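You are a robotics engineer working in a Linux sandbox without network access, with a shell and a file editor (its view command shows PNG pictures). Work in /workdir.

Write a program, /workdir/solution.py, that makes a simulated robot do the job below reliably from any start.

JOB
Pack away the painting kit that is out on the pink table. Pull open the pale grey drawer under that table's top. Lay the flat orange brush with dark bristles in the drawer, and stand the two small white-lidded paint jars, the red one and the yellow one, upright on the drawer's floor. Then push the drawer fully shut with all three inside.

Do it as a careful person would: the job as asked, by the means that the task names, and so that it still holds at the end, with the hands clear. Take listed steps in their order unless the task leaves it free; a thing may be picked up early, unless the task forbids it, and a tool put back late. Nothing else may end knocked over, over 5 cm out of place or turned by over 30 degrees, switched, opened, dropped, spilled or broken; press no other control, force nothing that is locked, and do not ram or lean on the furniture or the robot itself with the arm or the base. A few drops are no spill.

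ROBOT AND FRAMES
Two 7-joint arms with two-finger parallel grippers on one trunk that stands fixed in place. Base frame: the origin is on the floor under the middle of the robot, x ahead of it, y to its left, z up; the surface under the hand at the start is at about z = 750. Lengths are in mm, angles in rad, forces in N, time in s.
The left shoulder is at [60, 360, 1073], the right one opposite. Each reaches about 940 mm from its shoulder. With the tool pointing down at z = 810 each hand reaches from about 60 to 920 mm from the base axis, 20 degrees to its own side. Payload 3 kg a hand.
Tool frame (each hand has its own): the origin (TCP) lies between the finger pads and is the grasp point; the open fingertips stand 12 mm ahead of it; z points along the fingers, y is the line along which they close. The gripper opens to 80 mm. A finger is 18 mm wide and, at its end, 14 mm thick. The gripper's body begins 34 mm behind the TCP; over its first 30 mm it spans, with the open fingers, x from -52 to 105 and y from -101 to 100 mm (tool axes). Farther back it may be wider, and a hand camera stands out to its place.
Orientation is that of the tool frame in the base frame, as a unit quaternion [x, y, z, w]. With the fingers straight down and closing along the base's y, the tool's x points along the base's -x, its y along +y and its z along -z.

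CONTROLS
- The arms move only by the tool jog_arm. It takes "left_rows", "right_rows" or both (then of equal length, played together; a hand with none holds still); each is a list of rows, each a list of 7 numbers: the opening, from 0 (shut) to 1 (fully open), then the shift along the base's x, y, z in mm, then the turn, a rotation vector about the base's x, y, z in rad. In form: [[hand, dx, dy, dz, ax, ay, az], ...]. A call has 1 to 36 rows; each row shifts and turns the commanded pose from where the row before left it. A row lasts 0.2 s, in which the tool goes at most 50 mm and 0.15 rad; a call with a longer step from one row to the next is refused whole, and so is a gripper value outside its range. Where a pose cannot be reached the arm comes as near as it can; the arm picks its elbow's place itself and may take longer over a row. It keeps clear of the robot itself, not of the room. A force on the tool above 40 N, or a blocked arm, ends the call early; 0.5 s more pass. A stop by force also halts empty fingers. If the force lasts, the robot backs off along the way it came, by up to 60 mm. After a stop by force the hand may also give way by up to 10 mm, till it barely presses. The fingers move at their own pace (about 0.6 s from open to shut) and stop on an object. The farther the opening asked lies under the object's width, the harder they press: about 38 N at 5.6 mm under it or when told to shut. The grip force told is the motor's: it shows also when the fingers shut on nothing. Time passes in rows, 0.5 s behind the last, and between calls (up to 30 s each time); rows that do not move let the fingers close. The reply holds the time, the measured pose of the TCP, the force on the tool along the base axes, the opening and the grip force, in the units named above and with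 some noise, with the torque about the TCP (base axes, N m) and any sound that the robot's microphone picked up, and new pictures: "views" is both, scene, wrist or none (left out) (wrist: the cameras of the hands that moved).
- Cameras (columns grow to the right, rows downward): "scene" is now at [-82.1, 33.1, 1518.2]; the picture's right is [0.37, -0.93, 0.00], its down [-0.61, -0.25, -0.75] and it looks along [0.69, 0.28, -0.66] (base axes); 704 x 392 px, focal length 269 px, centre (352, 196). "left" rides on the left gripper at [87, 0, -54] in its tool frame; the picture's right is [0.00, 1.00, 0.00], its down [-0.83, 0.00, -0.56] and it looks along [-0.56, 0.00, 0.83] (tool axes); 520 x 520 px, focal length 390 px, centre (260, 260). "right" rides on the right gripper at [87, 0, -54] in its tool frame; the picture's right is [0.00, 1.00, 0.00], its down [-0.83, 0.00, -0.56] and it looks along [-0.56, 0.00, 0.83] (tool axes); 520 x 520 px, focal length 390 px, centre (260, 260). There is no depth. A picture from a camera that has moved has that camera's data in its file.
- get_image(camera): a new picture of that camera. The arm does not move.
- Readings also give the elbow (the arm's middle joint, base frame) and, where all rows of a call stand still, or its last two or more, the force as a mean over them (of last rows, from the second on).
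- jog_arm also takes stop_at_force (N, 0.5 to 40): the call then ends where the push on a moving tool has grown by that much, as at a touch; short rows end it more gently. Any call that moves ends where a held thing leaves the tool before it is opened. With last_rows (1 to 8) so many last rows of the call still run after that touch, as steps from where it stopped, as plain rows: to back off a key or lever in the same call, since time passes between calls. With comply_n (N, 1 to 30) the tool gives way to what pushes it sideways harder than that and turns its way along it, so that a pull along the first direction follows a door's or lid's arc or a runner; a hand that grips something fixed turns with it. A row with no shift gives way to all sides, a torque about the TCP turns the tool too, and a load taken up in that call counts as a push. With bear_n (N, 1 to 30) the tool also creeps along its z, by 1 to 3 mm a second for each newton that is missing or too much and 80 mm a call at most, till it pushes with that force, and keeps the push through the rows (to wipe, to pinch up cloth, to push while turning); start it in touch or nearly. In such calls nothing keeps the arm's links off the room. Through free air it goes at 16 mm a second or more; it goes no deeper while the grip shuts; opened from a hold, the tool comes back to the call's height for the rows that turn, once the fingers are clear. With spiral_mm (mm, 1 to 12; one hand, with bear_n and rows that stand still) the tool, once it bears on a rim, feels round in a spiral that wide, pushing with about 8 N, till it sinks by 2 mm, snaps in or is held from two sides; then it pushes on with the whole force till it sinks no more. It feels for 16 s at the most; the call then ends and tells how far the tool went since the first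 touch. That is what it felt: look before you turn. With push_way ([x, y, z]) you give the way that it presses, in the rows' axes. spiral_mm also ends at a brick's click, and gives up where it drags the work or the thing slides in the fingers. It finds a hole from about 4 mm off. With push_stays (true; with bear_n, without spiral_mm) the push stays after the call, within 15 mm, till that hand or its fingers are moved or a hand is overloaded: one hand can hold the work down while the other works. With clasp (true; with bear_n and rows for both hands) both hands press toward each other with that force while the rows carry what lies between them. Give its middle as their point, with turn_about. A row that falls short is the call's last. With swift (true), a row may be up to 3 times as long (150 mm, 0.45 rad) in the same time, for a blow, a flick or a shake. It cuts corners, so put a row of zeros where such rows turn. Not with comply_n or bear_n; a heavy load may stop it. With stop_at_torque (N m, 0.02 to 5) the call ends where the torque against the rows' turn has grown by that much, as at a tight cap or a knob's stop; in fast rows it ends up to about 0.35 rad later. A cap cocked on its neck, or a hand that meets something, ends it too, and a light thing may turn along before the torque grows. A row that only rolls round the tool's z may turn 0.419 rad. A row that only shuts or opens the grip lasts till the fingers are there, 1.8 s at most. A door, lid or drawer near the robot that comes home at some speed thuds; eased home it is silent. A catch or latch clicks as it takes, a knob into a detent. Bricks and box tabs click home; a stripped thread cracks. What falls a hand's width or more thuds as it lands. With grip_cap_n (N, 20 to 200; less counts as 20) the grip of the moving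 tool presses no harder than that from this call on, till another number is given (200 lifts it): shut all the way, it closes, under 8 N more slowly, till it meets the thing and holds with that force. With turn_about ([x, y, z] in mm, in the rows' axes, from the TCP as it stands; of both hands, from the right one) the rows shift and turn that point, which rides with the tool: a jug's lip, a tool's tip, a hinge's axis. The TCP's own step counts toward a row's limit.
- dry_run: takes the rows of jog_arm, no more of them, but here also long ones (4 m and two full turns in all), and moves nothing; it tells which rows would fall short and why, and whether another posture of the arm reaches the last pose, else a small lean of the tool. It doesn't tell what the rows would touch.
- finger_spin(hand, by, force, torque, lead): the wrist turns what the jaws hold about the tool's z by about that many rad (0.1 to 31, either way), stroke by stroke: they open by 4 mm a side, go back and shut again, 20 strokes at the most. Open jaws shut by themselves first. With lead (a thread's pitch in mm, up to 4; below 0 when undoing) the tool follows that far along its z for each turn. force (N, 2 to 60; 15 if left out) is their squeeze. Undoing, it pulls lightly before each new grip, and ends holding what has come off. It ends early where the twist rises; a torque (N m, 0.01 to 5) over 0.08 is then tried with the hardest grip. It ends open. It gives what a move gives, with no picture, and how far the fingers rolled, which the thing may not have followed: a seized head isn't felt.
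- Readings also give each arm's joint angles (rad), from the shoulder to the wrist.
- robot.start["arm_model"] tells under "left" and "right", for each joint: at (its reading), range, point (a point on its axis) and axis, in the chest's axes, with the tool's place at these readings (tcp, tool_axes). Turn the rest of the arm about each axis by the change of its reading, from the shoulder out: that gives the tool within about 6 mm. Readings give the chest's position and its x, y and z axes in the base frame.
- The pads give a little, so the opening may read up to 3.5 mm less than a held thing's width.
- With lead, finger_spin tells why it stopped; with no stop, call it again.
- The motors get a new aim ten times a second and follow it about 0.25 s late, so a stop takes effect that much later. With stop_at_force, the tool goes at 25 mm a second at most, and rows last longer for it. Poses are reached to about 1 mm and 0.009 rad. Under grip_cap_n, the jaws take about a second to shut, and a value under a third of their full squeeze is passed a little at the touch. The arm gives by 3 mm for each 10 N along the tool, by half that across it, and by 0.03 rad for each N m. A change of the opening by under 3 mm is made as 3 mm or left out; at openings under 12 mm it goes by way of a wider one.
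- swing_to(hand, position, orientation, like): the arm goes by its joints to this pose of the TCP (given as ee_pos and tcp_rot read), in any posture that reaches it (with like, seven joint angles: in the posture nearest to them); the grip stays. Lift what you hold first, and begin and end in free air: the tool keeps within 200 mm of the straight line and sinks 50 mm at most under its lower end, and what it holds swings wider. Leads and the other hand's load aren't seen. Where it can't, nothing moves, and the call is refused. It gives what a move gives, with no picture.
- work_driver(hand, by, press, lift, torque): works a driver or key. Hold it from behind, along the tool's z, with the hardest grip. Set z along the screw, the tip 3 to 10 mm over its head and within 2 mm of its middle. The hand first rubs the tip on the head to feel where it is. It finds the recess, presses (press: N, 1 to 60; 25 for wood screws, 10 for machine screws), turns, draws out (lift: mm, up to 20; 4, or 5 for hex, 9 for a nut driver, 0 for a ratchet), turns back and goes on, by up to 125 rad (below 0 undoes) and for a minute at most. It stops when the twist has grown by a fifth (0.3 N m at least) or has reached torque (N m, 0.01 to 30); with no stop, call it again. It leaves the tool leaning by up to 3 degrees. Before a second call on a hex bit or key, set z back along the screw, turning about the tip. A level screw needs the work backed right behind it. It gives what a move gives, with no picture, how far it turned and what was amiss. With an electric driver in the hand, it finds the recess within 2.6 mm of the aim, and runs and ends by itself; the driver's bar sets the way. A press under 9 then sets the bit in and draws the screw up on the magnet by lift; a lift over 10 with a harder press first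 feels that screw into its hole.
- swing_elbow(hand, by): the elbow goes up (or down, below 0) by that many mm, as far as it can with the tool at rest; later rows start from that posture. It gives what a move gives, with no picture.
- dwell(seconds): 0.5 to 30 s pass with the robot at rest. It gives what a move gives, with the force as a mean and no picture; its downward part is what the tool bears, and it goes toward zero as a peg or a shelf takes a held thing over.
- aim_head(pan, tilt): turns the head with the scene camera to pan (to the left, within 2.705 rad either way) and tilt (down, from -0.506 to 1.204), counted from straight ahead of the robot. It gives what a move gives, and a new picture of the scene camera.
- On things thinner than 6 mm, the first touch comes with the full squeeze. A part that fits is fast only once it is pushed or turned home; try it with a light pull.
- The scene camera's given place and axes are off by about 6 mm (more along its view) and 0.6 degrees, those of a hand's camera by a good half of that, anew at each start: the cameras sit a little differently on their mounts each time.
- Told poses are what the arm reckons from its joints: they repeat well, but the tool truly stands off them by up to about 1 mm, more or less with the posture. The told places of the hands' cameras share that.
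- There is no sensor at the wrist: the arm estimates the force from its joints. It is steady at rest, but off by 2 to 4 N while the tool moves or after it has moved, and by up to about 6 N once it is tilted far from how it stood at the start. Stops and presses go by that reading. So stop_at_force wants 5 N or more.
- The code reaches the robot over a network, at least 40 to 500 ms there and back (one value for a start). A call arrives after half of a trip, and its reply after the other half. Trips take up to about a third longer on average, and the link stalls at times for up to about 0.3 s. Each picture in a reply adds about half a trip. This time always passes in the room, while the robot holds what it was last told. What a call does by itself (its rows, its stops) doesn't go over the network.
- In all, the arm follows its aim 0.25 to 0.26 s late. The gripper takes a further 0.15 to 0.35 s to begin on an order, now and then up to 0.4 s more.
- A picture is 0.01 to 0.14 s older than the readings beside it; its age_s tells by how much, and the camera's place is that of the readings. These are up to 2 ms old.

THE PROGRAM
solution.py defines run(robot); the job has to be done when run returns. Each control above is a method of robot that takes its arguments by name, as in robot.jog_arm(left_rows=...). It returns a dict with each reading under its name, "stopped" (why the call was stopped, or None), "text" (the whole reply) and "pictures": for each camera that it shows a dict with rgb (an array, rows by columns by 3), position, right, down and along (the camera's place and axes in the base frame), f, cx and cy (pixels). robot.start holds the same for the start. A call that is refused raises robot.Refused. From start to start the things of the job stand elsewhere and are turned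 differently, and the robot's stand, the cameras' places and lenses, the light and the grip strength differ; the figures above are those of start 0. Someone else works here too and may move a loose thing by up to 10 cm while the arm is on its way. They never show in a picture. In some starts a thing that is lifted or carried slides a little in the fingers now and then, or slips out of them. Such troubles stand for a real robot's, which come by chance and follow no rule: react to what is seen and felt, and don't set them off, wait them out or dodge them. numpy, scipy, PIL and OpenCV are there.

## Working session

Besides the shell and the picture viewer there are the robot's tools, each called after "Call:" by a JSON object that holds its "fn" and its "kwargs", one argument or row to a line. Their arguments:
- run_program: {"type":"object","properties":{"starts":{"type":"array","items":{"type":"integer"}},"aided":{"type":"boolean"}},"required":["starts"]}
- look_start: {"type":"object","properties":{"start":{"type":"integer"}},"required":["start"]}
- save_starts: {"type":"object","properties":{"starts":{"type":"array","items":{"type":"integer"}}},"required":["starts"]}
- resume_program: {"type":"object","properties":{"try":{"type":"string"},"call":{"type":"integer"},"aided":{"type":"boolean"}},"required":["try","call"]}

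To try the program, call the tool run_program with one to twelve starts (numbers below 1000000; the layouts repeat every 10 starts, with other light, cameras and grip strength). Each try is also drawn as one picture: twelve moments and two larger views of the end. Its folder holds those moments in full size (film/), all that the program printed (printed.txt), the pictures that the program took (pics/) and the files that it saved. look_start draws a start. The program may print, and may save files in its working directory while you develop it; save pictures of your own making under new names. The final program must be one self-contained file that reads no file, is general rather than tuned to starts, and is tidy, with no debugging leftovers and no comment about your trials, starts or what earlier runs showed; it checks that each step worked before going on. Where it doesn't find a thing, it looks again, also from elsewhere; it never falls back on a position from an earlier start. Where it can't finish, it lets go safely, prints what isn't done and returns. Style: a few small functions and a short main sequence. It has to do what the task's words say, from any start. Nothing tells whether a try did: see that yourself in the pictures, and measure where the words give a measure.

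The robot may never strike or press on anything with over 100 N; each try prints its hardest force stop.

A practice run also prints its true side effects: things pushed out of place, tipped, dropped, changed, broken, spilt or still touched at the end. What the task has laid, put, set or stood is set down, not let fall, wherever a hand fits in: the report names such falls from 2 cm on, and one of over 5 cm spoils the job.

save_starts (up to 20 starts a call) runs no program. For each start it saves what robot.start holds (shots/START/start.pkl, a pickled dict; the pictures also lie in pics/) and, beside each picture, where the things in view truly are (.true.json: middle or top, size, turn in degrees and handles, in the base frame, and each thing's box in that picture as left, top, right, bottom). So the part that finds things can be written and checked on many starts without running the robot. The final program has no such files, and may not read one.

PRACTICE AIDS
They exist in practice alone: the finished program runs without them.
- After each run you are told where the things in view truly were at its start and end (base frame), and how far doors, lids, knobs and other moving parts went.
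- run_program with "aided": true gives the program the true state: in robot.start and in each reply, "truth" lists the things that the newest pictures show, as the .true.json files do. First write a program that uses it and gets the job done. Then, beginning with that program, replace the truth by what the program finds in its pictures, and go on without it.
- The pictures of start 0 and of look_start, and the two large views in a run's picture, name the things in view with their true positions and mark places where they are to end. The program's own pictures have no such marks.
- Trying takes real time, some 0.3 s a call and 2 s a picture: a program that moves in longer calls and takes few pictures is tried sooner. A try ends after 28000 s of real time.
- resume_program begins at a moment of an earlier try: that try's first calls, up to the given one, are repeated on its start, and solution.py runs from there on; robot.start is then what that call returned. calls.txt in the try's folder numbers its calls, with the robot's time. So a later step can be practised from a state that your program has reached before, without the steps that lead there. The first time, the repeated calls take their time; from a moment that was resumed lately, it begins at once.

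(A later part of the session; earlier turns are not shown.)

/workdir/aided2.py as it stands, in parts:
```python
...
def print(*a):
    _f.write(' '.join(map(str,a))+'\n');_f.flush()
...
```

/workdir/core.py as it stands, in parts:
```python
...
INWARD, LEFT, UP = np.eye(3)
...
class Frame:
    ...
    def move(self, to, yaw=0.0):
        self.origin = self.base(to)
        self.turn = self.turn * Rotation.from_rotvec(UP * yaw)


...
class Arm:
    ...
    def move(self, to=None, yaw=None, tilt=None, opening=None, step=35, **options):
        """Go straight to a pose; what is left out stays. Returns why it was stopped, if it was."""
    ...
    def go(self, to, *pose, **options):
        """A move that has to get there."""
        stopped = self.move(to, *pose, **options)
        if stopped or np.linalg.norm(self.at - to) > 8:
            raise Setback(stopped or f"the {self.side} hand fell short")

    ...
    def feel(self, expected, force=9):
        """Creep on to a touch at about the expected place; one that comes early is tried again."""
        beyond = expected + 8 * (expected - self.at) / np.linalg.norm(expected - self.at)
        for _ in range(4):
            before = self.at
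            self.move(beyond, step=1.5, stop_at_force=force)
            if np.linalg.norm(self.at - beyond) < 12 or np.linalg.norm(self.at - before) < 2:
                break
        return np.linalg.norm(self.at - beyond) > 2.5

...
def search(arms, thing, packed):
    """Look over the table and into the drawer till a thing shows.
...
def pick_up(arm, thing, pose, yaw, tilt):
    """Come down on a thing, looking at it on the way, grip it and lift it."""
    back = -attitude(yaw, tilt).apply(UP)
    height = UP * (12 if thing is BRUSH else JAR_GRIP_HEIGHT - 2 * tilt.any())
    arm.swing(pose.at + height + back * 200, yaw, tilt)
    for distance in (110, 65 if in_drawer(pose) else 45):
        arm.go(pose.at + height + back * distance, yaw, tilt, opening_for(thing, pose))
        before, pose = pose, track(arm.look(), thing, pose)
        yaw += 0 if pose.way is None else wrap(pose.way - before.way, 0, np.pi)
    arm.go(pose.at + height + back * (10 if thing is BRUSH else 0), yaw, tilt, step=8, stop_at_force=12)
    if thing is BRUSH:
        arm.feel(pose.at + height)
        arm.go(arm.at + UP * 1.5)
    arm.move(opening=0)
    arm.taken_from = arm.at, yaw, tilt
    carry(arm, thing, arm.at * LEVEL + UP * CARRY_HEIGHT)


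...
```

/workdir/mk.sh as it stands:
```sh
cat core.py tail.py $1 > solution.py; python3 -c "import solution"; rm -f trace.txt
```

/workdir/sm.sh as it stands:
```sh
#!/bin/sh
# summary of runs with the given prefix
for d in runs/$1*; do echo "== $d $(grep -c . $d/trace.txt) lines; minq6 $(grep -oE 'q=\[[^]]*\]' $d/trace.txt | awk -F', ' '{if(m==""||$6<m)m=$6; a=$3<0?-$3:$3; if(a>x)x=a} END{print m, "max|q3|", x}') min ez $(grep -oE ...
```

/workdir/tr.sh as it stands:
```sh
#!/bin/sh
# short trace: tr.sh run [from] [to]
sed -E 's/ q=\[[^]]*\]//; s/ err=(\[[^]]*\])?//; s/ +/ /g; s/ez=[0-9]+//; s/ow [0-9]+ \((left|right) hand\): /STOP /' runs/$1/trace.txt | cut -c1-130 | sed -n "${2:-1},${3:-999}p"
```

View /workdir/v/m.png

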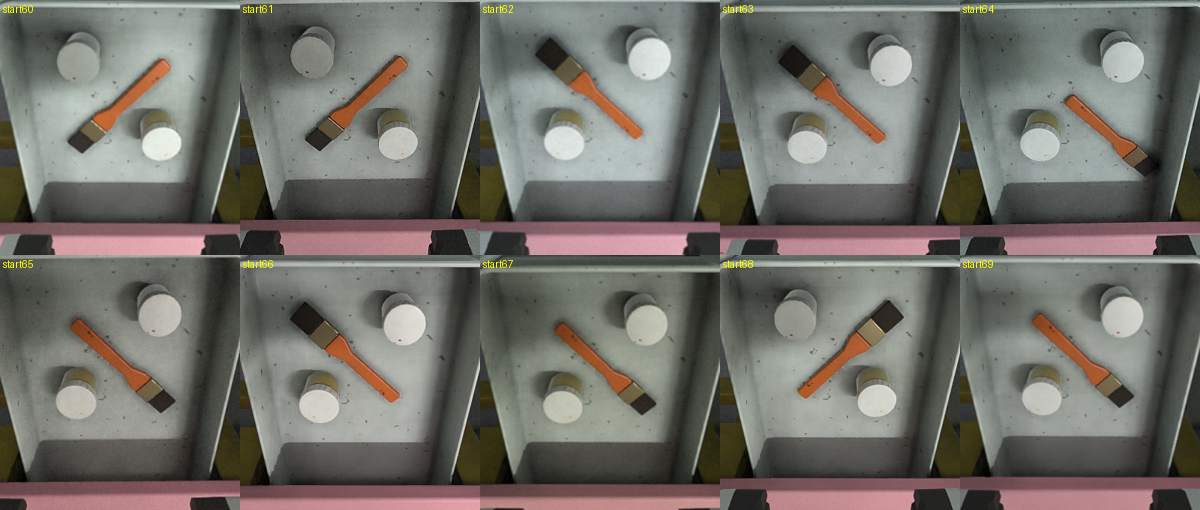

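```bash
cd /workdir && sed -n 30,52p runs/032_start64/calls.txt; cat > bw.py <<'EOF'
import re, glob, sys
for d in sorted(sum((glob.glob(f'runs/{p}*') for p in sys.argv[1:]), [])):
    try: L = open(d + '/trace.txt').read().split('\n')
    except Exception: continue
    for i, l in enumerate(L):
        if re.search(r'>set_down \(. ora', l):
            rows = [re.search(r' at=\[(.*?)\].* w=([\d.]+)', k) for k in L[i-5:i+5]]
            print(d[5:], ' '.join(f"{m[1].split()[2]}/{m[2]}" for m in rows if m))
EOF
python3 bw.py 013 014 02 032
cat > solution.py <<'EOF'
import numpy as np
def show(tag, r):
    t = [x for x in r.get('truth', []) if 'brush' in x['name']]
    print(tag, r['t'], r['right_ee_pos'], r['right_width'], r['right_grip_force'], (r.get('stopped') or '')[:70], [(x['centre'], x['yaw'], x['tilt'], x['foot_top_z'], x['size']) for x in t if 'orange' in x['name']])
def run(robot):
    show('start', robot.jog_arm(right_rows=[[0, 0, 0, 0, 0, 0, 0]], views='wrist'))
    show('down', robot.jog_arm(right_rows=[[0, 0, 0, -18, 0, 0, 0]] * 5, stop_at_force=12, views='wrist'))
    for i in range(6):
        show('down', robot.jog_arm(right_rows=[[0, 0, 0, -8, 0, 0, 0]], stop_at_force=12, views='wrist'))
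EOF
```

```text
30 53.9 s jog_arm
31 55.4 s jog_arm
32 56.4 s swing_to
33 56.5 s get_image
34 57.8 s swing_to
35 57.9 s get_image
36 59.5 s swing_to
37 59.7 s get_image
38 61.5 s swing_to
39 61.6 s get_image
40 61.9 s get_image
41 64.3 s swing_to
42 65.5 s jog_arm
43 65.7 s get_image
44 66.8 s jog_arm
45 67.0 s get_image
46 69.1 s jog_arm
47 72.1 s jog_arm
48 72.9 s jog_arm
49 74.2 s jog_arm
50 75.6 s jog_arm
51 79.8 s jog_arm
52 82.1 s jog_arm
013_start21 12.4/46.2 13.8/46.2 13.8/18.7 65.9/18.7 66.2/18.7 66.2/18.7 -59.3/18.7 -72.3/18.7 -72.3/37.8
013_start23 12.4/45.6 13.5/45.6 13.5/18.6 65.6/18.6 67./18.6 65.2/18.6 -58.4/18.6 -72.2/18.6 -72.5/37.6
013_start24 12.4/45.6 13.2/45.6 13.2/18.6 66.7/18.6 66.6/18.6 65.9/18.6 -58.7/18.6 -72.6/18.6 -72.7/37.6
013_start26 12./45.8 12.8/45.8 12.8/18.8 65.5/18.8 66.3/18.8 66.4/18.8 -59.2/18.6 -73.1/18.6 -73.1/37.4
013_start27 12.4/45.9 13.3/45.9 13.5/19.1 65.9/19.1 66.1/19.1 66.3/19.1 -59.6/19.1 -72.5/19.1 -72.6/38.0
013_start29 12.3/46.2 13.5/46.2 13.6/18.9 65.8/18.9 66.3/18.9 66.5/18.9 -59./18.9 -72.6/18.9 -72.8/37.7
014_start21 12.3/46.2 13.7/46.2 13.9/18.7 66./18.7 66.1/18.7 65.4/18.7 -58.4/18.7 -72.3/18.7 -72.3/37.8
014_start25 11.9/46.4 12.7/46.4 12.7/19.0 66.8/19.0 66.5/19.0 65.9/19.0 -58.5/19.0 -73.4/19.0 -73.4/38.1
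014_start28 12.2/46.2 13.4/46.2 13.3/18.4 66.6/18.4 65.9/18.4 65.7/18.4 -59.2/18.4 -72.8/18.4 -72.7/37.4
014_start30 12./45.8 12.9/45.8 12.9/18.7 66.1/18.7 66.2/18.7 66.1/18.7 -58.6/18.7 -72.9/18.7 -73./37.8
014_start32 12.4/46.4 14.1/46.4 14.1/18.7 65.9/18.9 65.6/18.9 65.6/18.7 -58.7/18.7 -67.4/18.7 -67.3/18.7
014_start33 12.5/46.5 13.3/46.5 13.3/18.9 66.7/18.9 65.2/18.9 66.3/18.9 -58.8/18.9 -72.5/18.9 -72.5/37.8
020_start10 12.1/45.8 13.3/45.8 13.5/18.9 65.6/18.9 66.2/18.9 65.9/18.9 -59./18.9 -72.7/18.9 -72.8/37.8
020_start18 12.4/45.6 13.4/45.6 13.4/18.8 66./18.8 66.1/18.8 66.2/18.8 -59.2/18.8 -72.7/18.8 -72.8/37.8
021_start10 11.8/45.8 12.7/45.4 12.6/18.9 65.6/18.9 66.4/18.9 66.7/18.9 -59.8/18.9 -73.1/18.9 -73.3/38.1
021_start16 13.2/46.1 14.3/46.1 14.2/18.5 66./18.5 66.3/18.5 66.1/18.5 -58.8/18.5 -72.1/18.5 -72.2/37.4
022_start13 11.7/45.6 12.6/45.6 12.9/18.9 66.1/18.9 66.2/18.9 65.6/18.9 -58.8/18.9 -73.1/18.9 -73.1/37.9
023_start40 12.2/45.5 13.2/45.5 13.5/18.5 66./18.5 65.9/18.5 65.7/18.5 -58.4/18.5 -72.3/18.5 -72.5/37.4
023_start41 12.8/46.1 14./46.1 14.1/18.7 65.6/18.7 65.5/18.7 66.8/18.7 -59./18.7 -71.5/18.7 -71.5/37.8
023_start42 12.7/46.1 14.2/46.1 14.2/18.7 65.8/18.7 65.9/18.7 66.2/18.7 -59./18.7 -71.9/18.7 -71.9/37.7
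023_start43 13.3/45.4 14.2/45.7 14.2/18.7 66.1/18.7 66.1/18.7 66.1/18.7 -58.8/18.7 -71.9/18.7 -72.1/37.8
023_start44 12.8/46.2 13.6/46.2 13.6/18.9 66.2/18.9 66.6/18.9 65.7/18.9 -59.3/18.9 -72.6/18.9 -72.7/37.8
023_start45 12.6/45.9 13.3/45.9 13.3/18.5 66.5/18.5 65.8/18.5 67.1/18.5 -59.6/18.5 -72.6/18.5 -72.6/37.7
023_start46 12.8/45.6 13.7/45.5 13.7/18.9 66.2/18.9 66.7/18.9 65.7/18.9 -59.8/18.9 -72.5/18.9 -72.5/37.8
023_start47 13.1/45.9 14.1/45.9 14.2/18.9 66./18.9 66.2/18.5 66.6/18.4 -59.3/18.4 -71.6/18.4 -71.6/37.4
023_start48 12.2/45.9 13.4/45.9 13.2/18.6 65.8/18.6 66.6/18.6 65.3/18.6 -59.4/18.6 -72.9/18.6 -72.9/37.8
023_start49 12.4/46.2 13.5/46.2 13.4/18.7 66.1/18.7 66.2/18.7 65.8/18.7 -58.9/18.7 -72.6/18.7 -72.6/37.6
024_start1059 12.4/45.8 13.6/45.8 13.8/18.7 65.7/17.0 65.7/17.0 65.3/17.0 -59.3/16.1 -58.9/0.0 100.3/0.0
024_start150 12.5/45.9 13.7/45.9 14.2/18.6 65.5/18.6 66.1/18.6 65.9/18.6 -59.1/18.6 -72.8/18.6 -72.7/37.8
024_start251 12./46.2 13.2/46.2 13./18.9 66.7/18.9 66./18.9 64.9/18.9 -58.6/18.9 -72.7/18.9 -72.7/37.7
024_start352 12.3/46.0 13.3/46.0 13.2/18.4 66.7/18.4 64.9/18.4 66.1/18.4 -59.1/18.4 -72.8/18.4 -72.8/37.4
024_start453 12.5/46.0 13.6/46.2 13.7/18.7 65.9/18.7 65.8/18.7 66.5/18.7 -59.3/18.7 -72.4/18.7 -72.4/37.6
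024_start554 12.2/45.7 13.3/45.7 13.3/18.9 66.3/18.9 66.3/18.9 66.3/18.9 -59.3/18.9 -72.9/18.9 -72.9/37.7
024_start655 13.3/45.8 14.5/45.8 14.5/18.9 65.7/18.9 65.6/18.9 66.6/18.9 -58.8/18.9 -71.8/18.6 -71.8/37.8
024_start756 12.2/45.6 13./45.6 12.9/18.7 66.3/18.7 66.7/18.7 66.1/18.7 -60./18.7 -73.1/18.7 -73.1/37.7
024_start857 12.2/46.1 13.2/46.2 13.2/18.7 66.7/18.7 65.4/18.5 67./18.5 -60./18.5 -72.9/18.5 -73./37.5
024_start958 12.1/46.0 13.1/46.0 13./18.8 66.3/18.8 66.4/18.8 66.2/18.8 -58.8/18.8 -72.8/18.8 -73./37.8
032_start60 12.7/46.4 13.7/46.4 14./18.6 65.6/18.6 66.2/18.6 66.3/18.6 -59.3/18.6 -72.1/18.6 -72.1/37.5
032_start61 12./45.6 13.2/45.6 13.2/18.6 66./18.6 66.3/18.6 66.7/18.6 -60.4/18.6 -72.8/18.6 -72.9/37.5
032_start62 12.4/46.3 13.4/46.3 13.3/18.7 66.2/18.7 66./18.7 66.4/18.7 -58.7/18.7 -72.5/18.7 -72.5/37.7
032_start63 12.3/45.9 13.5/46.2 13.7/18.9 65.9/18.9 65.7/18.9 66.3/18.9 -59./18.9 -72.3/18.9 -72.6/37.8
032_start64 12.3/45.7 13.2/45.7 13.2/18.9 65.6/18.9 65.7/16.4 66.7/16.4 -59.6/0.0
032_start65 12.4/46.0 13.2/46.0 13.3/18.9 66.6/18.9 66.6/18.4 65.3/18.4 -59./18.4 -72.6/18.4 -72.5/37.3
032_start66 12.3/46.4 12.9/46.4 13./18.7 66.5/18.7 65.8/18.7 66.3/18.7 -59.4/18.7 -72.7/18.7 -72.6/37.6
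032_start67 12.4/46.0 13.6/46.2 13.5/18.6 66.2/18.6 65.9/18.6 66./18.6 -59.4/18.6 -72.8/18.6 -72.7/37.7
032_start68 12.4/46.4 13.3/46.4 13.7/18.6 65.3/18.6 66.6/18.6 66.4/18.6 -59.5/18.6 -73.2/18.6 -73.2/37.8
032_start69 12.1/46.4 13.5/46.4 13.3/18.9 66.4/18.9 66.3/18.9 66.3/18.9 -59.3/18.9 -72.9/18.9 -72.9/37.8
```

Call:
{"fn": "resume_program", "kwargs": {
  "try": "032_start64",
  "call": 52,
  "aided": true
}}

```text
start 64: the program ran to its end; ended at 94 s after 8 calls; force stops 0; side effects: flat brush is still touched; picture: runs/033_start64/film.png
truly, at the start (base frame, mm): pink table drawer middle [727.0, 187.0, 675.0], slid to 0.0 (shut 0.0, open 210.0); orange flat brush middle [649.0, -229.0, 753.0], turned -42.0 degrees; red paint jar middle [830.0, -70.0, 768.0], turned -90.0 degrees; yellow paint jar middle [810.0, 80.0, 768.0], turned -90.0 degrees; red paint jar lid middle [830.0, -70.0, 784.0], turned -90.0 degrees; boxed eraser middle [810.0, -210.0, 762.0], turned -90.0 degrees; yellow paint jar lid middle [810.0, 80.0, 784.0], turned -90.0 degrees; steel tweezers middle [618.0, 392.0, 754.0], turned 1.0 degrees; tweezers leaf middle [605.0, 401.0, 755.0], turned to -0.0 degrees (shut 6.0, open 0.0); candle tin middle [559.0, 438.0, 763.0], turned -90.0 degrees; curled wax shaving middle [653.0, 367.0, 751.0], turned -67.0 degrees; curled wax shaving middle [659.0, 377.0, 751.0], turned -42.0 degrees; curled wax shaving middle [677.0, 379.0, 751.0], turned -2.0 degrees; candle tin middle [637.0, 439.0, 763.0], turned -90.0 degrees; toy frog middle [1002.0, -147.0, 814.0], turned -104.0 degrees; curled wax shaving middle [678.0, 415.0, 751.0], turned 53.0 degrees
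truly, at the end (base frame, mm): pink table drawer middle [517.0, 187.0, 675.0], slid to 210.0 (shut 0.0, open 210.0); orange flat brush middle [519.0, 223.0, 667.0], turned 47.0 degrees; floor of the pink table drawer top [490.0, 187.0, 663.0], turned -90.0 degrees; red paint jar middle [830.0, -70.0, 768.0], turned -90.0 degrees; yellow paint jar middle [810.0, 80.0, 768.0], turned -90.0 degrees; steel tweezers middle [618.0, 392.0, 754.0], turned 1.0 degrees; tweezers leaf middle [605.0, 401.0, 755.0], turned to -0.0 degrees (shut 6.0, open 0.0); curled wax shaving middle [653.0, 367.0, 751.0], turned -67.0 degrees; curled wax shaving middle [659.0, 377.0, 751.0], turned -42.0 degrees; candle tin middle [559.0, 438.0, 763.0], turned -90.0 degrees; curled wax shaving middle [677.0, 379.0, 751.0], turned -2.0 degrees; candle tin middle [637.0, 439.0, 763.0], turned -90.0 degrees; curled wax shaving middle [678.0, 415.0, 751.0], turned 53.0 degrees; candle tin middle [555.0, 561.0, 763.0], turned -90.0 degrees; candle tin middle [572.0, 500.0, 763.0], turned -90.0 degrees; curled wax shaving middle [715.0, 386.0, 751.0], turned 45.0 degrees
truly, parts that move: pink table drawer slides from 0 (shut) to 210 (open) mm: 0 at the start, 0 to 210 on the way, 210 at the end; tweezers leaf turns from 6 (shut) to 0 (open) degrees: -0 at the start, -0 to -0 on the way, -0 at the end
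start 82.9 [471.5, 184.1, 816.5] 16.4 24.7  [([484.0, 195.0, 793.0], 44.0, 20, [767.0, 820.0], [132.0, 23.0, 7.0])]
down 87.2 [471.9, 185.0, 726.5] 16.4 25.1  [([484.0, 196.0, 703.0], 44.0, 20, [677.0, 730.0], [132.0, 23.0, 7.0])]
down 88.3 [471.7, 184.3, 718.1] 16.4 24.8  [([484.0, 196.0, 695.0], 44.0, 20, [669.0, 721.0], [132.0, 23.0, 7.0])]
down 89.3 [471.8, 184.1, 710.9] 16.4 24.6  [([484.0, 196.0, 688.0], 44.0, 19, [663.0, 713.0], [132.0, 23.0, 7.0])]
down 90.4 [471.6, 184.1, 702.3] 15.8 25.4  [([491.0, 202.0, 681.0], 44.0, 12, [664.0, 699.0], [132.0, 23.0, 7.0])]
down 91.7 [471.8, 184.4, 694.4] 0.0 19.2 stopped in row 1 (right hand): the held thing left the tool; the comma [([518.0, 222.0, 667.0], 47.0, 0, [664.0, 671.0], [132.0, 23.0, 7.0])]
down 92.8 [471.7, 184.3, 686.2] 0.0 19.5  [([518.0, 222.0, 667.0], 47.0, 0, [664.0, 671.0], [132.0, 23.0, 7.0])]
down 93.8 [472.3, 185.0, 682.0] 0.0 19.6  [([519.0, 223.0, 667.0], 47.0, 0, [663.0, 671.0], [132.0, 23.0, 7.0])]
```

```bash
cd /workdir && cat > solution.py <<'EOF'
import numpy as np
def run(robot):
    def mv(o, d, n=1, **k):
        return robot.jog_arm(right_rows=[[o / 80, *(np.array(d, float) / n).tolist(), 0, 0, 0]] * n, **k)
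    def to(o, p, r, **k):
        d = np.array(p) - r['right_ee_pos']
        return mv(o, d, int(np.linalg.norm(d) / 30) + 1, **k)
    def brush(r):
        return [x for x in r['truth'] if 'orange flat' in x['name']][0]
    r = mv(46, [0, 0, 30], views='wrist')
    for s in (-40, -20, -8, 4, 14, 22, 30, 38):
        b = brush(r); a = np.radians(b['yaw']); c = np.array(b['centre'][:2]) + s * np.array([np.cos(a), np.sin(a)])
        r = to(0, [*c, 780], r)
        r = mv(0, [0, 0, -20], 20, stop_at_force=8); top = r['right_ee_pos'][2]
        r = mv(0, [0, 0, 10]); r = mv(46, [0, 0, 0]); r = to(46, [*c, 770], r)
        r = mv(46, [0, 0, -12], 12, stop_at_force=8); tab = r['right_ee_pos'][2]
        r = mv(0, [0, 0, 0]); w = r['right_width']
        r = mv(0, [0, 0, 30], 2, views='wrist'); h = brush(r); w2 = r['right_width']; z = r['right_ee_pos'][2]
        r = mv(0, [0, 0, -22], 2); r = mv(0, [0, 0, -12], 12, stop_at_force=8)
        r = mv(46, [0, 0, 0]); r = mv(46, [0, 0, 40], 2, views='wrist')
        print(s, 'thick', round(top - tab, 1), 'table', tab, 'w', w, w2, 'tilt', h['tilt'], 'below', round(z - h['centre'][2], 1))
EOF
```

```text
(no output)
```

Call:
{"fn": "resume_program", "kwargs": {
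  "try": "032_start64",
  "call": 46,
  "aided": true
}}

```text
start 64: the program ran to its end; ended at 243 s after 97 calls; force stops 0; side effects: none; picture: runs/034_start64/film.png
truly, at the start (base frame, mm): pink table drawer middle [727.0, 187.0, 675.0], slid to 0.0 (shut 0.0, open 210.0); orange flat brush middle [649.0, -229.0, 753.0], turned -42.0 degrees; red paint jar middle [830.0, -70.0, 768.0], turned -90.0 degrees; yellow paint jar middle [810.0, 80.0, 768.0], turned -90.0 degrees; red paint jar lid middle [830.0, -70.0, 784.0], turned -90.0 degrees; boxed eraser middle [810.0, -210.0, 762.0], turned -90.0 degrees; yellow paint jar lid middle [810.0, 80.0, 784.0], turned -90.0 degrees; steel tweezers middle [618.0, 392.0, 754.0], turned 1.0 degrees; tweezers leaf middle [605.0, 401.0, 755.0], turned to -0.0 degrees (shut 6.0, open 0.0); candle tin middle [559.0, 438.0, 763.0], turned -90.0 degrees; curled wax shaving middle [653.0, 367.0, 751.0], turned -67.0 degrees; curled wax shaving middle [659.0, 377.0, 751.0], turned -42.0 degrees; curled wax shaving middle [677.0, 379.0, 751.0], turned -2.0 degrees; candle tin middle [637.0, 439.0, 763.0], turned -90.0 degrees; toy frog middle [1002.0, -147.0, 814.0], turned -104.0 degrees; curled wax shaving middle [678.0, 415.0, 751.0], turned 53.0 degrees
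truly, at the end (base frame, mm): pink table drawer middle [517.0, 187.0, 675.0], slid to 210.0 (shut 0.0, open 210.0); orange flat brush middle [654.0, -229.0, 753.0], turned -42.0 degrees; floor of the pink table drawer top [490.0, 187.0, 663.0], turned -90.0 degrees; red paint jar middle [830.0, -70.0, 768.0], turned -90.0 degrees; yellow paint jar middle [810.0, 80.0, 768.0], turned -90.0 degrees; boxed eraser middle [810.0, -210.0, 762.0], turned -90.0 degrees; red paint jar lid middle [830.0, -70.0, 784.0], turned -90.0 degrees; candle tin middle [555.0, 561.0, 763.0], turned -90.0 degrees; candle tin middle [559.0, 438.0, 763.0], turned -90.0 degrees; candle tin middle [572.0, 500.0, 763.0], turned -90.0 degrees; candle tin middle [559.0, 622.0, 763.0], turned -90.0 degrees; toy frog middle [1002.0, -147.0, 814.0], turned -104.0 degrees; tweezers leaf middle [605.0, 401.0, 755.0], turned to -0.0 degrees (shut 6.0, open 0.0); yellow paint jar lid middle [810.0, 80.0, 784.0], turned -90.0 degrees; steel tweezers middle [618.0, 392.0, 754.0], turned 1.0 degrees; candle tin middle [639.0, 500.0, 763.0], turned -90.0 degrees
truly, parts that move: pink table drawer slides from 0 (shut) to 210 (open) mm: 0 at the start, 0 to 210 on the way, 210 at the end; tweezers leaf turns from 6 (shut) to 0 (open) degrees: -0 at the start, -0 to -0 on the way, -0 at the end
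-40 thick 5.7 table 762.5 w 15.7 15.7 tilt 0 below 8.9
-20 thick 6.0 table 762.3 w 17.7 17.7 tilt 0 below 9.0
-8 thick 6.2 table 762.2 w 19.0 19.0 tilt 0 below 9.0
4 thick 6.2 table 762.2 w 20.1 20.1 tilt 0 below 8.6
14 thick 6.3 table 762.3 w 21.0 21.0 tilt 0 below 8.7
22 thick 6.3 table 762.4 w 22.3 22.3 tilt 0 below 9.2
30 thick 6.8 table 762.2 w 22.3 22.3 tilt 0 below 9.3
38 thick 6.5 table 762.4 w 22.3 22.3 tilt 0 below 9.4
```

```bash
cd /workdir && grep -n "79.2 s" runs/032_start62/calls.txt; grep -E 't=(79.2|81.8) ' runs/032_start62/trace.txt; cat > solution.py <<'EOF'
import numpy as np
def run(robot):
    def mv(o, d, n=1, **k):
        return robot.jog_arm(right_rows=[[o / 80, *(np.array(d, float) / n).tolist(), 0, 0, 0]] * n, **k)
    r = robot.start
    for step, force in [(1.5, 9), (1.0, 9), (0.6, 9), (1.5, 6), (1.0, 6)] * 4:
        r = mv(46, [0, 0, 768 - r['right_ee_pos'][2]])
        n = int(13 / step)
        r = mv(46, [0, 0, -step * n], n, stop_at_force=force)
        print(step, force, r['right_ee_pos'][2], r['right_wrist_force'], (r['stopped'] or '')[:75])
    mv(46, [0, 0, 30])
EOF
```

```text
44:44 79.2 s jog_arm
   t=79.2 r at=[  90.7 -268.1   21.4] err=[-0.4 -0.4 -0.6] F=[1.6, 0.3, 1.9] w=46.3 q=[-0.35, 0.33, 0.01, 2.66, -0.03, 0.15, -0.58] ez=1345  
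   t=81.8 r at=[  91.7 -267.4   12.4] err=[0.3 0.  8.4] F=[0.4, 0.6, 0.0] w=46.3 q=[-0.34, 0.36, 0.01, 2.65, -0.03, 0.13, -0.57] ez=1339 ow 9 (right hand): the force on the tool passed its limit at 40 
```

Call:
{"fn": "resume_program", "kwargs": {
  "try": "032_start62",
  "call": 44
}}

```text
start 62: the program ran to its end; ended at 154 s after 41 calls; force stops 0; side effects: none; picture: runs/035_start62/film.png
truly, at the start (base frame, mm): pink table drawer middle [682.0, -346.0, 675.0], slid to 0.0 (shut 0.0, open 210.0); orange flat brush middle [439.0, -494.0, 753.0], turned -165.0 degrees; red paint jar middle [573.0, -601.0, 768.0], turned -135.0 degrees; yellow paint jar middle [665.0, -481.0, 768.0], turned -135.0 degrees; red paint jar lid middle [573.0, -601.0, 784.0], turned -135.0 degrees; boxed eraser middle [460.0, -686.0, 762.0], turned -135.0 degrees; yellow paint jar lid middle [665.0, -481.0, 784.0], turned -135.0 degrees; candle tin middle [740.0, -50.0, 763.0], turned -135.0 degrees; steel tweezers middle [750.0, -124.0, 754.0], turned -44.0 degrees; tweezers leaf middle [746.0, -109.0, 755.0], turned to -0.0 degrees (shut 6.0, open 0.0); candle tin middle [793.0, -15.0, 763.0], turned -135.0 degrees; candle tin middle [796.0, -105.0, 763.0], turned -135.0 degrees
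truly, at the end (base frame, mm): pink table drawer middle [533.0, -198.0, 675.0], slid to 210.0 (shut 0.0, open 210.0); orange flat brush middle [439.0, -494.0, 753.0], turned -165.0 degrees; floor of the pink table drawer top [514.0, -179.0, 663.0], turned -135.0 degrees; yellow paint jar middle [665.0, -481.0, 768.0], turned -135.0 degrees; boxed eraser middle [460.0, -686.0, 762.0], turned -135.0 degrees; yellow paint jar lid middle [665.0, -481.0, 784.0], turned -135.0 degrees; pink bauble middle [767.0, -583.0, 785.0], turned -135.0 degrees; toy frog middle [640.0, -777.0, 814.0], turned -149.0 degrees; clear craft case lid middle [829.0, -558.0, 820.0], turned to -0.0 degrees (shut 0.0, open 170.0); bright pink case lid middle [823.0, -616.0, 847.0], turned to 0.0 degrees (shut 0.0, open 170.0); clear craft case middle [838.0, -568.0, 820.0], turned -135.0 degrees; toy bear middle [785.0, -715.0, 848.0], turned -149.0 degrees; small film bag middle [813.0, -309.0, 752.0]; bright pink case middle [831.0, -625.0, 846.0], turned -135.0 degrees; teal pen middle [824.0, -669.0, 828.0], turned -135.0 degrees; desk organiser middle [883.0, -545.0, 815.0], turned -135.0 degrees
truly, parts that move: pink table drawer slides from 0 (shut) to 210 (open) mm: 0 at the start, 0 to 210 on the way, 210 at the end; tweezers leaf turns from 6 (shut) to 0 (open) degrees: -0 at the start, -0 to -0 on the way, -0 at the end; bright pink case lid turns from 0 (shut) to 170 (open) degrees: 0 at the start, 0 to 0 on the way, 0 at the end; clear craft case lid turns from 0 (shut) to 170 (open) degrees: -0 at the start, -0 to -0 on the way, -0 at the end
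1.5 9 762.4 [0.4, 0.6, -0.4] stopped in row 8 (right hand): the force on the tool changed by as much as 
1.0 9 762.4 [1.0, 0.4, 0.5] stopped in row 8 (right hand): the force on the tool changed by as much as 
0.6 9 762.5 [0.5, 0.3, 0.4] stopped in row 16 (right hand): the force on the tool changed by as much as
1.5 6 762.2 [0.5, -0.2, 1.3] stopped in row 7 (right hand): the force on the tool changed by as much as 
1.0 6 762.4 [1.5, -0.4, 0.2] stopped in row 8 (right hand): the force on the tool changed by as much as 
1.5 9 762.4 [1.7, -0.3, 0.7] stopped in row 7 (right hand): the force on the tool changed by as much as 
1.0 9 762.4 [0.6, -0.1, 0.1] stopped in row 10 (right hand): the force on the tool changed by as much as
0.6 9 762.3 [0.6, 0.5, 1.2] stopped in row 15 (right hand): the force on the tool changed by as much as
1.5 6 762.2 [0.6, 0.4, 1.5] stopped in row 6 (right hand): the force on the tool changed by as much as 
1.0 6 762.3 [0.1, -0.3, 2.4] stopped in row 9 (right hand): the force on the tool changed by as much as 
1.5 9 762.4 [-1.0, -0.1, 1.4] stopped in row 7 (right hand): the force on the tool changed by as much as 
1.0 9 762.6 [1.3, -1.0, 0.9] stopped in row 10 (right hand): the force on the tool changed by as much as
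0.6 9 762.3 [1.5, 0.1, 0.5] stopped in row 15 (right hand): the force on the tool changed by as much as
1.5 6 762.4 [1.3, 0.2, 1.0] stopped in row 6 (right hand): the force on the tool changed by as much as 
1.0 6 762.2 [1.2, 1.2, 1.1] stopped in row 8 (right hand): the force on the tool changed by as much as 
1.5 9 762.3 [2.2, -0.3, 0.7] stopped in row 7 (right hand): the force on the tool changed by as much as 
1.0 9 762.2 [1.8, -1.1, 1.2] stopped in row 10 (right hand): the force on the tool changed by as much as
0.6 9 762.3 [1.2, -0.5, 0.7] stopped in row 16 (right hand): the force on the tool changed by as much as
1.5 6 762.3 [2.6, -0.2, 0.1] stopped in row 7 (right hand): the force on the tool changed by as much as 
1.0 6 762.1 [0.3, -0.2, 1.3] stopped in row 8 (right hand): the force on the tool changed by as much as
```

```bash
cd /workdir && ./tr.sh 032_start68 55 112; python3 - <<'EOF'
s = open('core.py').read()
s = s.replace('''        arm.feel(pose.at + height)
        arm.go(arm.at + UP * 1.5)
''', '''        arm.feel(pose.at + height)
''')
s = s.replace("self.move(beyond, step=1.5, stop_at_force=force)", "self.move(beyond, step=1, stop_at_force=force)")
open('core.py', 'w').write(s)
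EOF
sh mk.sh
```

```text
 >search (. ora {})
 t=55.7 r SWING at=[ -59.9 -129.3 235.3] w=0.0  
 pic 7
 =see (. ora) P([ 138.9 -174.5 0. ] 1.48)
 =search P([ 138.9 -174.5 0. ] 1.48)
 pic 8
 =see_lid (. red ~[ 260.6 -256.5 0. ]) P([ 258.1 -255. 0. ] None)
 =see_lid (. yel ~[ 238.5 -103.9 0. ]) P([ 237.5 -104.9 0. ] None)
 >stow (R ora P([ 138.9 -174.5 0. ] 1.48) (1.48 [ 0. -0. 0.]) {})
 >pick_up (R ora P([ 138.9 -174.5 0. ] 1.48) 1.48 [ 0. -0. 0.])
 t=60.2 r SWING at=[ 138.7 -174.3 212.3] w=0.0  
 t=61.5 r at=[ 139. -174.4 121.8] F=[-0.2, 0.5, 1.5] w=46.1  
 pic 9
 =see (. ora) P([ 140.1 -177.7 0. ] 1.48)
 =track (. ora P([ 138.9 -174.5 0. ] 1.48)) P([ 140.1 -177.7 0. ] 1.48)
 t=62.6 r at=[ 140.1 -177.9 57.8] F=[-1.5, 1.0, 1.3] w=46.1  
 pic 10
 =see (. ora) P([ 132.8 -169.4 0. ] 1.49)
 =track (. ora P([ 140.1 -177.7 0. ] 1.48)) P([ 132.8 -169.4 0. ] 1.49)
 t=64.8 r at=[ 132.6 -169.1 20.5] F=[-0.2, 0.5, 2.0] w=46.1  
 t=67.7 r at=[ 133.5 -169.1 12.6] F=[-1.2, 1.4, 1.2] w=46.1  STOP the force on the tool changed by as much as 
 t=68.4 r at=[ 132.5 -169. 13.8] F=[-0.8, 1.8, -0.3] w=46.1  
 t=69.5 r at=[ 132.4 -169. 13.8] F=[-0.8, 1.8, -0.3] w=0.0  
 t=70.7 r at=[ 132.3 -169.2 66. ] F=[-0.6, 1.9, -0.6] w=0.0  
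 !pick_up the orange brush is not in the hand
 !stow the orange brush is not in the hand
!pack the orange brush is not in the hand
t=71.5 r at=[ 132.5 -169.3 66.1] F=[-0.6, 2.0, -0.8] w=0.0  
t=72.4 r at=[ 132.6 -169.6 100.6] F=[-0.2, 0.5, 1.4] w=0.0  
>pack (. ora {})
 >search (. ora {})
 t=75.9 r SWING at=[ -59.9 -130. 235.2] w=0.0  
 pic 11
 =see (. ora) P([ 88.1 -120.3 0. ] 1.51)
 =search P([ 88.1 -120.3 0. ] 1.51)
 pic 12
 =see_lid (. red ~[ 260.7 -256.5 0. ]) P([ 257.7 -255.5 0. ] None)
 =see_lid (. yel ~[ 238.9 -104. 0. ]) P([ 237.9 -105. 0. ] None)
 t=79.9 r at=[-223.1 -635.6 279.5] F=[0.1, 1.2, 2.4] w=0.0  
 frame [622. 135. 750.] 0.08 cam [ 1.1 0.9 -3.4] [4.1 3.3 0. ]
 t=83.0 l SWING at=[ 0.2 -0.2 89.8] w=80.0  
 t=84.7 l at=[ 0.4 0.7 90. ] F=[-1.9, 1.1, -1.4] w=0.0  
 pic 13
 >stow (L ora P([ 88.1 -120.3 0. ] 1.51) (-1.63 [-0. -0. 0.]) {})
 >pick_up (L ora P([ 88.1 -120.3 0. ] 1.51) -1.63 [-0. -0. 0.])
 t=87.6 l SWING at=[ 88.1 -120. 212.4] w=0.0  
 t=88.7 l at=[ 87.9 -119.9 122.3] F=[-2.4, 0.4, -0.3] w=46.4  
 pic 14
 =see (. ora) P([ 89.4 -120.3 0. ] 1.51)
 =track (. ora P([ 88.1 -120.3 0. ] 1.51)) P([ 89.4 -120.3 0. ] 1.51)
 t=89.9 l at=[ 89.9 -120.6 56.8] F=[-1.7, 0.1, -0.9] w=46.4  
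 pic 15
 =see (. ora) P([ 90.5 -121.1 0. ] 1.52)
 =track (. ora P([ 89.4 -120.3 0. ] 1.51)) P([ 90.5 -121.1 0. ] 1.52)
 t=92.0 l at=[ 90.3 -120.8 22. ] F=[-1.5, 0.0, -0.3] w=46.4  
 t=95.0 l at=[ 90.7 -121.8 12.4] F=[-1.6, -0.3, -0.1] w=46.4  STOP the force on the tool changed by as much as 
 t=95.8 l at=[ 89.5 -122.1 13.3] F=[-1.4, -0.6, -0.2] w=46.4  
 t=97.6 l at=[ 90.3 -121.9 13.7] F=[-1.8, -0.7, -1.0] w=18.6  
```

Call:
{"fn": "run_program", "kwargs": {
  "starts": [64,1059,251]
}}

```text
start 64: the program ran to its end; ended at 295 s after 153 calls; force stops 0; side effects: none; picture: runs/036_start64/film.png
truly, at the start (base frame, mm): pink table drawer middle [727.0, 187.0, 675.0], slid to 0.0 (shut 0.0, open 210.0); orange flat brush middle [649.0, -229.0, 753.0], turned -42.0 degrees; red paint jar middle [830.0, -70.0, 768.0], turned -90.0 degrees; yellow paint jar middle [810.0, 80.0, 768.0], turned -90.0 degrees; red paint jar lid middle [830.0, -70.0, 784.0], turned -90.0 degrees; boxed eraser middle [810.0, -210.0, 762.0], turned -90.0 degrees; yellow paint jar lid middle [810.0, 80.0, 784.0], turned -90.0 degrees; steel tweezers middle [618.0, 392.0, 754.0], turned 1.0 degrees; tweezers leaf middle [605.0, 401.0, 755.0], turned to -0.0 degrees (shut 6.0, open 0.0); candle tin middle [559.0, 438.0, 763.0], turned -90.0 degrees; curled wax shaving middle [653.0, 367.0, 751.0], turned -67.0 degrees; curled wax shaving middle [659.0, 377.0, 751.0], turned -42.0 degrees; curled wax shaving middle [677.0, 379.0, 751.0], turned -2.0 degrees; candle tin middle [637.0, 439.0, 763.0], turned -90.0 degrees; toy frog middle [1002.0, -147.0, 814.0], turned -104.0 degrees; curled wax shaving middle [678.0, 415.0, 751.0], turned 53.0 degrees
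truly, at the end (base frame, mm): pink table drawer middle [727.0, 187.0, 675.0], slid to -0.0 (shut 0.0, open 210.0); orange flat brush middle [689.0, 191.0, 667.0], turned 45.0 degrees; red paint jar middle [629.0, 223.0, 682.0], turned -110.0 degrees; yellow paint jar middle [708.0, 150.0, 682.0], turned -66.0 degrees; candle tin middle [555.0, 561.0, 763.0], turned -90.0 degrees; candle tin middle [559.0, 438.0, 763.0], turned -90.0 degrees; candle tin middle [572.0, 500.0, 763.0], turned -90.0 degrees; candle tin middle [559.0, 622.0, 763.0], turned -90.0 degrees; tweezers leaf middle [605.0, 401.0, 755.0], turned to -0.0 degrees (shut 6.0, open 0.0); steel tweezers middle [618.0, 392.0, 754.0], turned 1.0 degrees; candle tin middle [639.0, 500.0, 763.0], turned -90.0 degrees; candle tin middle [637.0, 439.0, 763.0], turned -90.0 degrees; candle tin middle [642.0, 561.0, 763.0], turned -90.0 degrees; candle tin middle [575.0, 688.0, 763.0], turned -90.0 degrees; candle tin middle [640.0, 622.0, 763.0], turned -90.0 degrees; curled wax shaving middle [653.0, 367.0, 751.0], turned -67.0 degrees
truly, parts that move: pink table drawer slides from 0 (shut) to 210 (open) mm: 0 at the start, 0 to 210 on the way, -0 at the end; tweezers leaf turns from 6 (shut) to 0 (open) degrees: -0 at the start, -0 to -0 on the way, -0 at the end; clear craft case lid turns from 0 (shut) to 170 (open) degrees: -0 at the start, -0 to -0 on the way, -0 at the end; bright pink case lid turns from 0 (shut) to 170 (open) degrees: 0 at the start, 0 to 0 on the way, 0 at the end; pale pink case lid turns from 0 (shut) to 170 (open) degrees: 0 at the start, 0 to 0 on the way, 0 at the end

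start 1059: the program ran to its end; ended at 243 s after 126 calls; force stops 0; side effects: none; picture: runs/036_start1059/film.png
truly, at the start (base frame, mm): pink table drawer middle [727.0, 87.0, 675.0], slid to 0.0 (shut 0.0, open 210.0); orange flat brush middle [637.0, 72.0, 753.0], turned 146.0 degrees; red paint jar middle [830.0, -170.0, 768.0], turned -90.0 degrees; yellow paint jar middle [810.0, -20.0, 768.0], turned -90.0 degrees; candle tin middle [559.0, 338.0, 763.0], turned -90.0 degrees; candle tin middle [637.0, 339.0, 763.0], turned -90.0 degrees; candle tin middle [572.0, 400.0, 763.0], turned -90.0 degrees; tweezers leaf middle [605.0, 300.0, 755.0], turned to -0.0 degrees (shut 6.0, open 0.0); steel tweezers middle [618.0, 292.0, 754.0], turned 1.0 degrees; candle tin middle [639.0, 400.0, 763.0], turned -90.0 degrees; curled wax shaving middle [659.0, 276.0, 751.0], turned -42.0 degrees; curled wax shaving middle [653.0, 267.0, 751.0], turned -67.0 degrees; curled wax shaving middle [678.0, 315.0, 751.0], turned 53.0 degrees; candle tin middle [555.0, 461.0, 763.0], turned -90.0 degrees; curled wax shaving middle [666.0, 267.0, 751.0], turned 55.0 degrees; curled wax shaving middle [687.0, 331.0, 751.0], turned 26.0 degrees
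truly, at the end (base frame, mm): pink table drawer middle [727.0, 87.0, 675.0], slid to -0.0 (shut 0.0, open 210.0); orange flat brush middle [690.0, 94.0, 667.0], turned 45.0 degrees; candle tin middle [555.0, 461.0, 763.0], turned -90.0 degrees; candle tin middle [559.0, 522.0, 763.0], turned -90.0 degrees; candle tin middle [575.0, 588.0, 763.0], turned -90.0 degrees; candle tin middle [572.0, 400.0, 763.0], turned -90.0 degrees; candle tin middle [559.0, 338.0, 763.0], turned -90.0 degrees; hot plate dial middle [575.0, 679.0, 778.0], turned to 0.0 degrees (shut 0.0, open 243.0); candle tin middle [640.0, 522.0, 763.0], turned -90.0 degrees; candle tin middle [643.0, 461.0, 763.0], turned -90.0 degrees; candle tin middle [637.0, 583.0, 763.0], turned -90.0 degrees; candle tin middle [639.0, 400.0, 763.0], turned -90.0 degrees; steel melting pot middle [619.0, 729.0, 850.0], turned -97.0 degrees; candle tin middle [637.0, 339.0, 763.0], turned -90.0 degrees; tweezers leaf middle [605.0, 300.0, 755.0], turned to -0.0 degrees (shut 6.0, open 0.0); steel tweezers middle [618.0, 292.0, 754.0], turned 1.0 degrees
truly, parts that move: pink table drawer slides from 0 (shut) to 210 (open) mm: 0 at the start, 0 to 210 on the way, -0 at the end; tweezers leaf turns from 6 (shut) to 0 (open) degrees: -0 at the start, -0 to -0 on the way, -0 at the end; hot plate dial turns from 0 (shut) to 243 (open) degrees: 0 at the start, 0 to 0 on the way, 0 at the end; clear craft case lid turns from 0 (shut) to 170 (open) degrees: -0 at the start, -0 to -0 on the way, -0 at the end; bright pink case lid turns from 0 (shut) to 170 (open) degrees: 0 at the start, 0 to 0 on the way, 0 at the end; pale pink case lid turns from 0 (shut) to 170 (open) degrees: 0 at the start, 0 to 0 on the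 way, 0 at the end; lower organiser drawer slides from 0 (shut) to 62 (open) mm: 0 at the start, 0 to 0 on the way, 0 at the end

start 251: the program ran to its end; ended at 306 s after 153 calls; force stops 0; side effects: none; picture: runs/036_start251/film.png
truly, at the start (base frame, mm): pink table drawer middle [727.0, 187.0, 675.0], slid to 0.0 (shut 0.0, open 210.0); orange flat brush middle [686.0, 143.0, 753.0], turned -126.0 degrees; red paint jar middle [830.0, -70.0, 768.0], turned -90.0 degrees; yellow paint jar middle [810.0, 80.0, 768.0], turned -90.0 degrees; red paint jar lid middle [830.0, -70.0, 784.0], turned -90.0 degrees; boxed eraser middle [810.0, -210.0, 762.0], turned -90.0 degrees; candle tin middle [559.0, 438.0, 763.0], turned -90.0 degrees; steel tweezers middle [618.0, 392.0, 754.0], turned 1.0 degrees; tweezers leaf middle [605.0, 401.0, 755.0], turned to -0.0 degrees (shut 6.0, open 0.0); yellow paint jar lid middle [810.0, 80.0, 784.0], turned -90.0 degrees; curled wax shaving middle [653.0, 367.0, 751.0], turned -67.0 degrees; candle tin middle [637.0, 439.0, 763.0], turned -90.0 degrees; curled wax shaving middle [659.0, 377.0, 751.0], turned -42.0 degrees; candle tin middle [572.0, 500.0, 763.0], turned -90.0 degrees; curled wax shaving middle [677.0, 379.0, 751.0], turned -2.0 degrees; curled wax shaving middle [678.0, 415.0, 751.0], turned 53.0 degrees
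truly, at the end (base frame, mm): pink table drawer middle [727.0, 187.0, 675.0], slid to -0.0 (shut 0.0, open 210.0); orange flat brush middle [691.0, 177.0, 667.0], turned -46.0 degrees; red paint jar middle [632.0, 150.0, 682.0], turned -115.0 degrees; yellow paint jar middle [709.0, 220.0, 682.0], turned -66.0 degrees; candle tin middle [555.0, 561.0, 763.0], turned -90.0 degrees; candle tin middle [559.0, 438.0, 763.0], turned -90.0 degrees; candle tin middle [572.0, 500.0, 763.0], turned -90.0 degrees; candle tin middle [559.0, 622.0, 763.0], turned -90.0 degrees; tweezers leaf middle [605.0, 401.0, 755.0], turned to -0.0 degrees (shut 6.0, open 0.0); steel tweezers middle [618.0, 392.0, 754.0], turned 1.0 degrees; candle tin middle [639.0, 500.0, 763.0], turned -90.0 degrees; candle tin middle [637.0, 439.0, 763.0], turned -90.0 degrees; candle tin middle [642.0, 561.0, 763.0], turned -90.0 degrees; candle tin middle [575.0, 688.0, 763.0], turned -90.0 degrees; candle tin middle [640.0, 622.0, 763.0], turned -90.0 degrees; curled wax shaving middle [653.0, 367.0, 751.0], turned -67.0 degrees
truly, parts that move: pink table drawer slides from 0 (shut) to 210 (open) mm: 0 at the start, 0 to 210 on the way, -0 at the end; tweezers leaf turns from 6 (shut) to 0 (open) degrees: -0 at the start, -0 to -0 on the way, -0 at the end; clear craft case lid turns from 0 (shut) to 170 (open) degrees: -0 at the start, -0 to -0 on the way, -0 at the end; upper organiser drawer slides from 0 (shut) to 62 (open) mm: 0 at the start, 0 to 0 on the way, 0 at the end; lower organiser drawer slides from 0 (shut) to 62 (open) mm: 0 at the start, 0 to 0 on the way, 0 at the end; bright pink case lid turns from 0 (shut) to 170 (open) degrees: 0 at the start, 0 to 0 on the way, 0 at the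 end; pale pink case lid turns from 0 (shut) to 170 (open) degrees: 0 at the start, 0 to 0 on the way, 0 at the end
```

```bash
cd /workdir && python3 bw.py 036; ./sm.sh 036 | grep -v set_aside; for r in runs/036*; do grep -A7 -E '>set_down \(. (red|yel)' $r/trace.txt | grep -E 'set_down|ow [0-9]' | sed -E 's/ q=\[[^]]*\]//; s/ +/ /g' | cut -c1-95; done
```

```text
036_start1059 21./45.8 12.5/45.8 12.5/19.0 66./19.0 65.6/19.0 65.8/19.0 -59.6/18.7 -73.4/18.7 -73.4/37.7
036_start251 22.2/46.2 11.9/46.2 11.9/18.9 65.5/18.9 66.1/18.9 65.5/18.9 -58.3/18.9 -73.7/18.9 -73.7/37.7
036_start64 21.9/45.7 12.3/45.7 12.3/18.9 65.4/18.8 65.8/18.8 66.3/18.8 -59.3/18.8 -73.7/18.8 -73.7/37.8
== runs/036_start1059 209 lines; minq6 -0.04 max|q3| 0.89 min ez 1045
{ora:P([-97.8 2.8 -87. ] 0.79) red:P([-151.5 36. -87. ] None) yel:P([-75. -36.5 -87. ] None)}) None
1.45 74.07 209.46 0.51 
== runs/036_start251 252 lines; minq6 0.05 max|q3| 0.8 min ez 993
{ora:P([-97. -1.1 -87. ] -0.79) red:P([-149.5 -34. -87. ] None) yel:P([-72.5 36. -87. ] None)}) None
1.50 78.30 209.62 1.50 
== runs/036_start64 251 lines; minq6 0.13 max|q3| 0.8 min ez 994
{ora:P([-99.6 -2.4 -87. ] 0.79) red:P([-154. 35.5 -87. ] None) yel:P([-73.5 -36. -87. ] None)}) None
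1.79 76.00 210.00 1.10 
 >set_down (R red [-152. 36. -87.])
 t=136.0 r at=[-150.6 37.2 -64.6] err=[1.6 1.3 9.4] F=[0.2, 0.7, 0.9] w=29.3 ez=1217 ow 26 (rig
 >set_down (R yel [ 120. -130. 0.])
 t=170.1 r at=[ 120.9 -129.4 19.8] err=[0.9 0.7 6.8] F=[0.4, -0.3, 1.7] w=33.6 ez=1224 ow 29 (r
 >set_down (R yel [-74. -36. -87.])
 t=208.1 r at=[-73.2 -35.7 -64.9] err=[1. 0.3 9.1] F=[0.0, -0.7, 0.7] w=33.4 ez=1218 ow 26 (rig
 >set_down (R red [ 150. -225. 0.])
 t=145.1 r at=[ 150.2 -224.5 20. ] err=[0.2 0.6 7. ] F=[0.9, -0.3, -0.6] w=29.2 ez=1205 ow 29 (
 >set_down (R red [-152. -36. -87.])
 t=185.5 r at=[-151.5 -35.1 -63.9] err=[ 0.6 1. 10.1] F=[-0.3, -0.9, 1.1] w=29.6 ez=1205 ow 24 
 >set_down (L yel [ 125. -130. 0.])
 t=227.5 l at=[ 125.6 -130.6 19.2] err=[ 0.5 -0.8 6.2] F=[0.2, -2.2, 0.1] w=33.3 ez=1223 ow 30 
 >set_down (L yel [-74. 36. -87.])
 t=266.9 l at=[-73.5 35.8 -65. ] err=[ 0.5 -0.3 9. ] F=[-2.2, -2.3, -1.1] w=33.7 ez=1269 ow 25 
 >set_down (R red [ 145. -225. 0.])
 t=132.0 r at=[ 146.3 -224.4 19.9] err=[1.7 0.6 6.9] F=[-0.5, 0.9, 2.8] w=29.4 ez=1209 ow 28 (r
 >set_down (R red [-152. 36. -87.])
 t=171.5 r at=[-151.9 36.8 -62.7] err=[ 0. 0.8 11.3] F=[0.0, 1.4, 0.5] w=28.9 ez=1165 ow 24 (ri
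 >set_down (L yel [ 120. -130. 0.])
 t=216.8 l at=[ 120.3 -130.6 19. ] err=[ 0.4 -0.8 6. ] F=[0.7, -1.2, -0.9] w=33.2 ez=1226 ow 30
 >set_down (L yel [-74. -36. -87.])
 t=255.3 l at=[-74.4 -36.2 -62.8] err=[-0.6 -0.4 11.2] F=[0.6, 0.2, 1.9] w=33.3 ez=1264 ow 22 (
```

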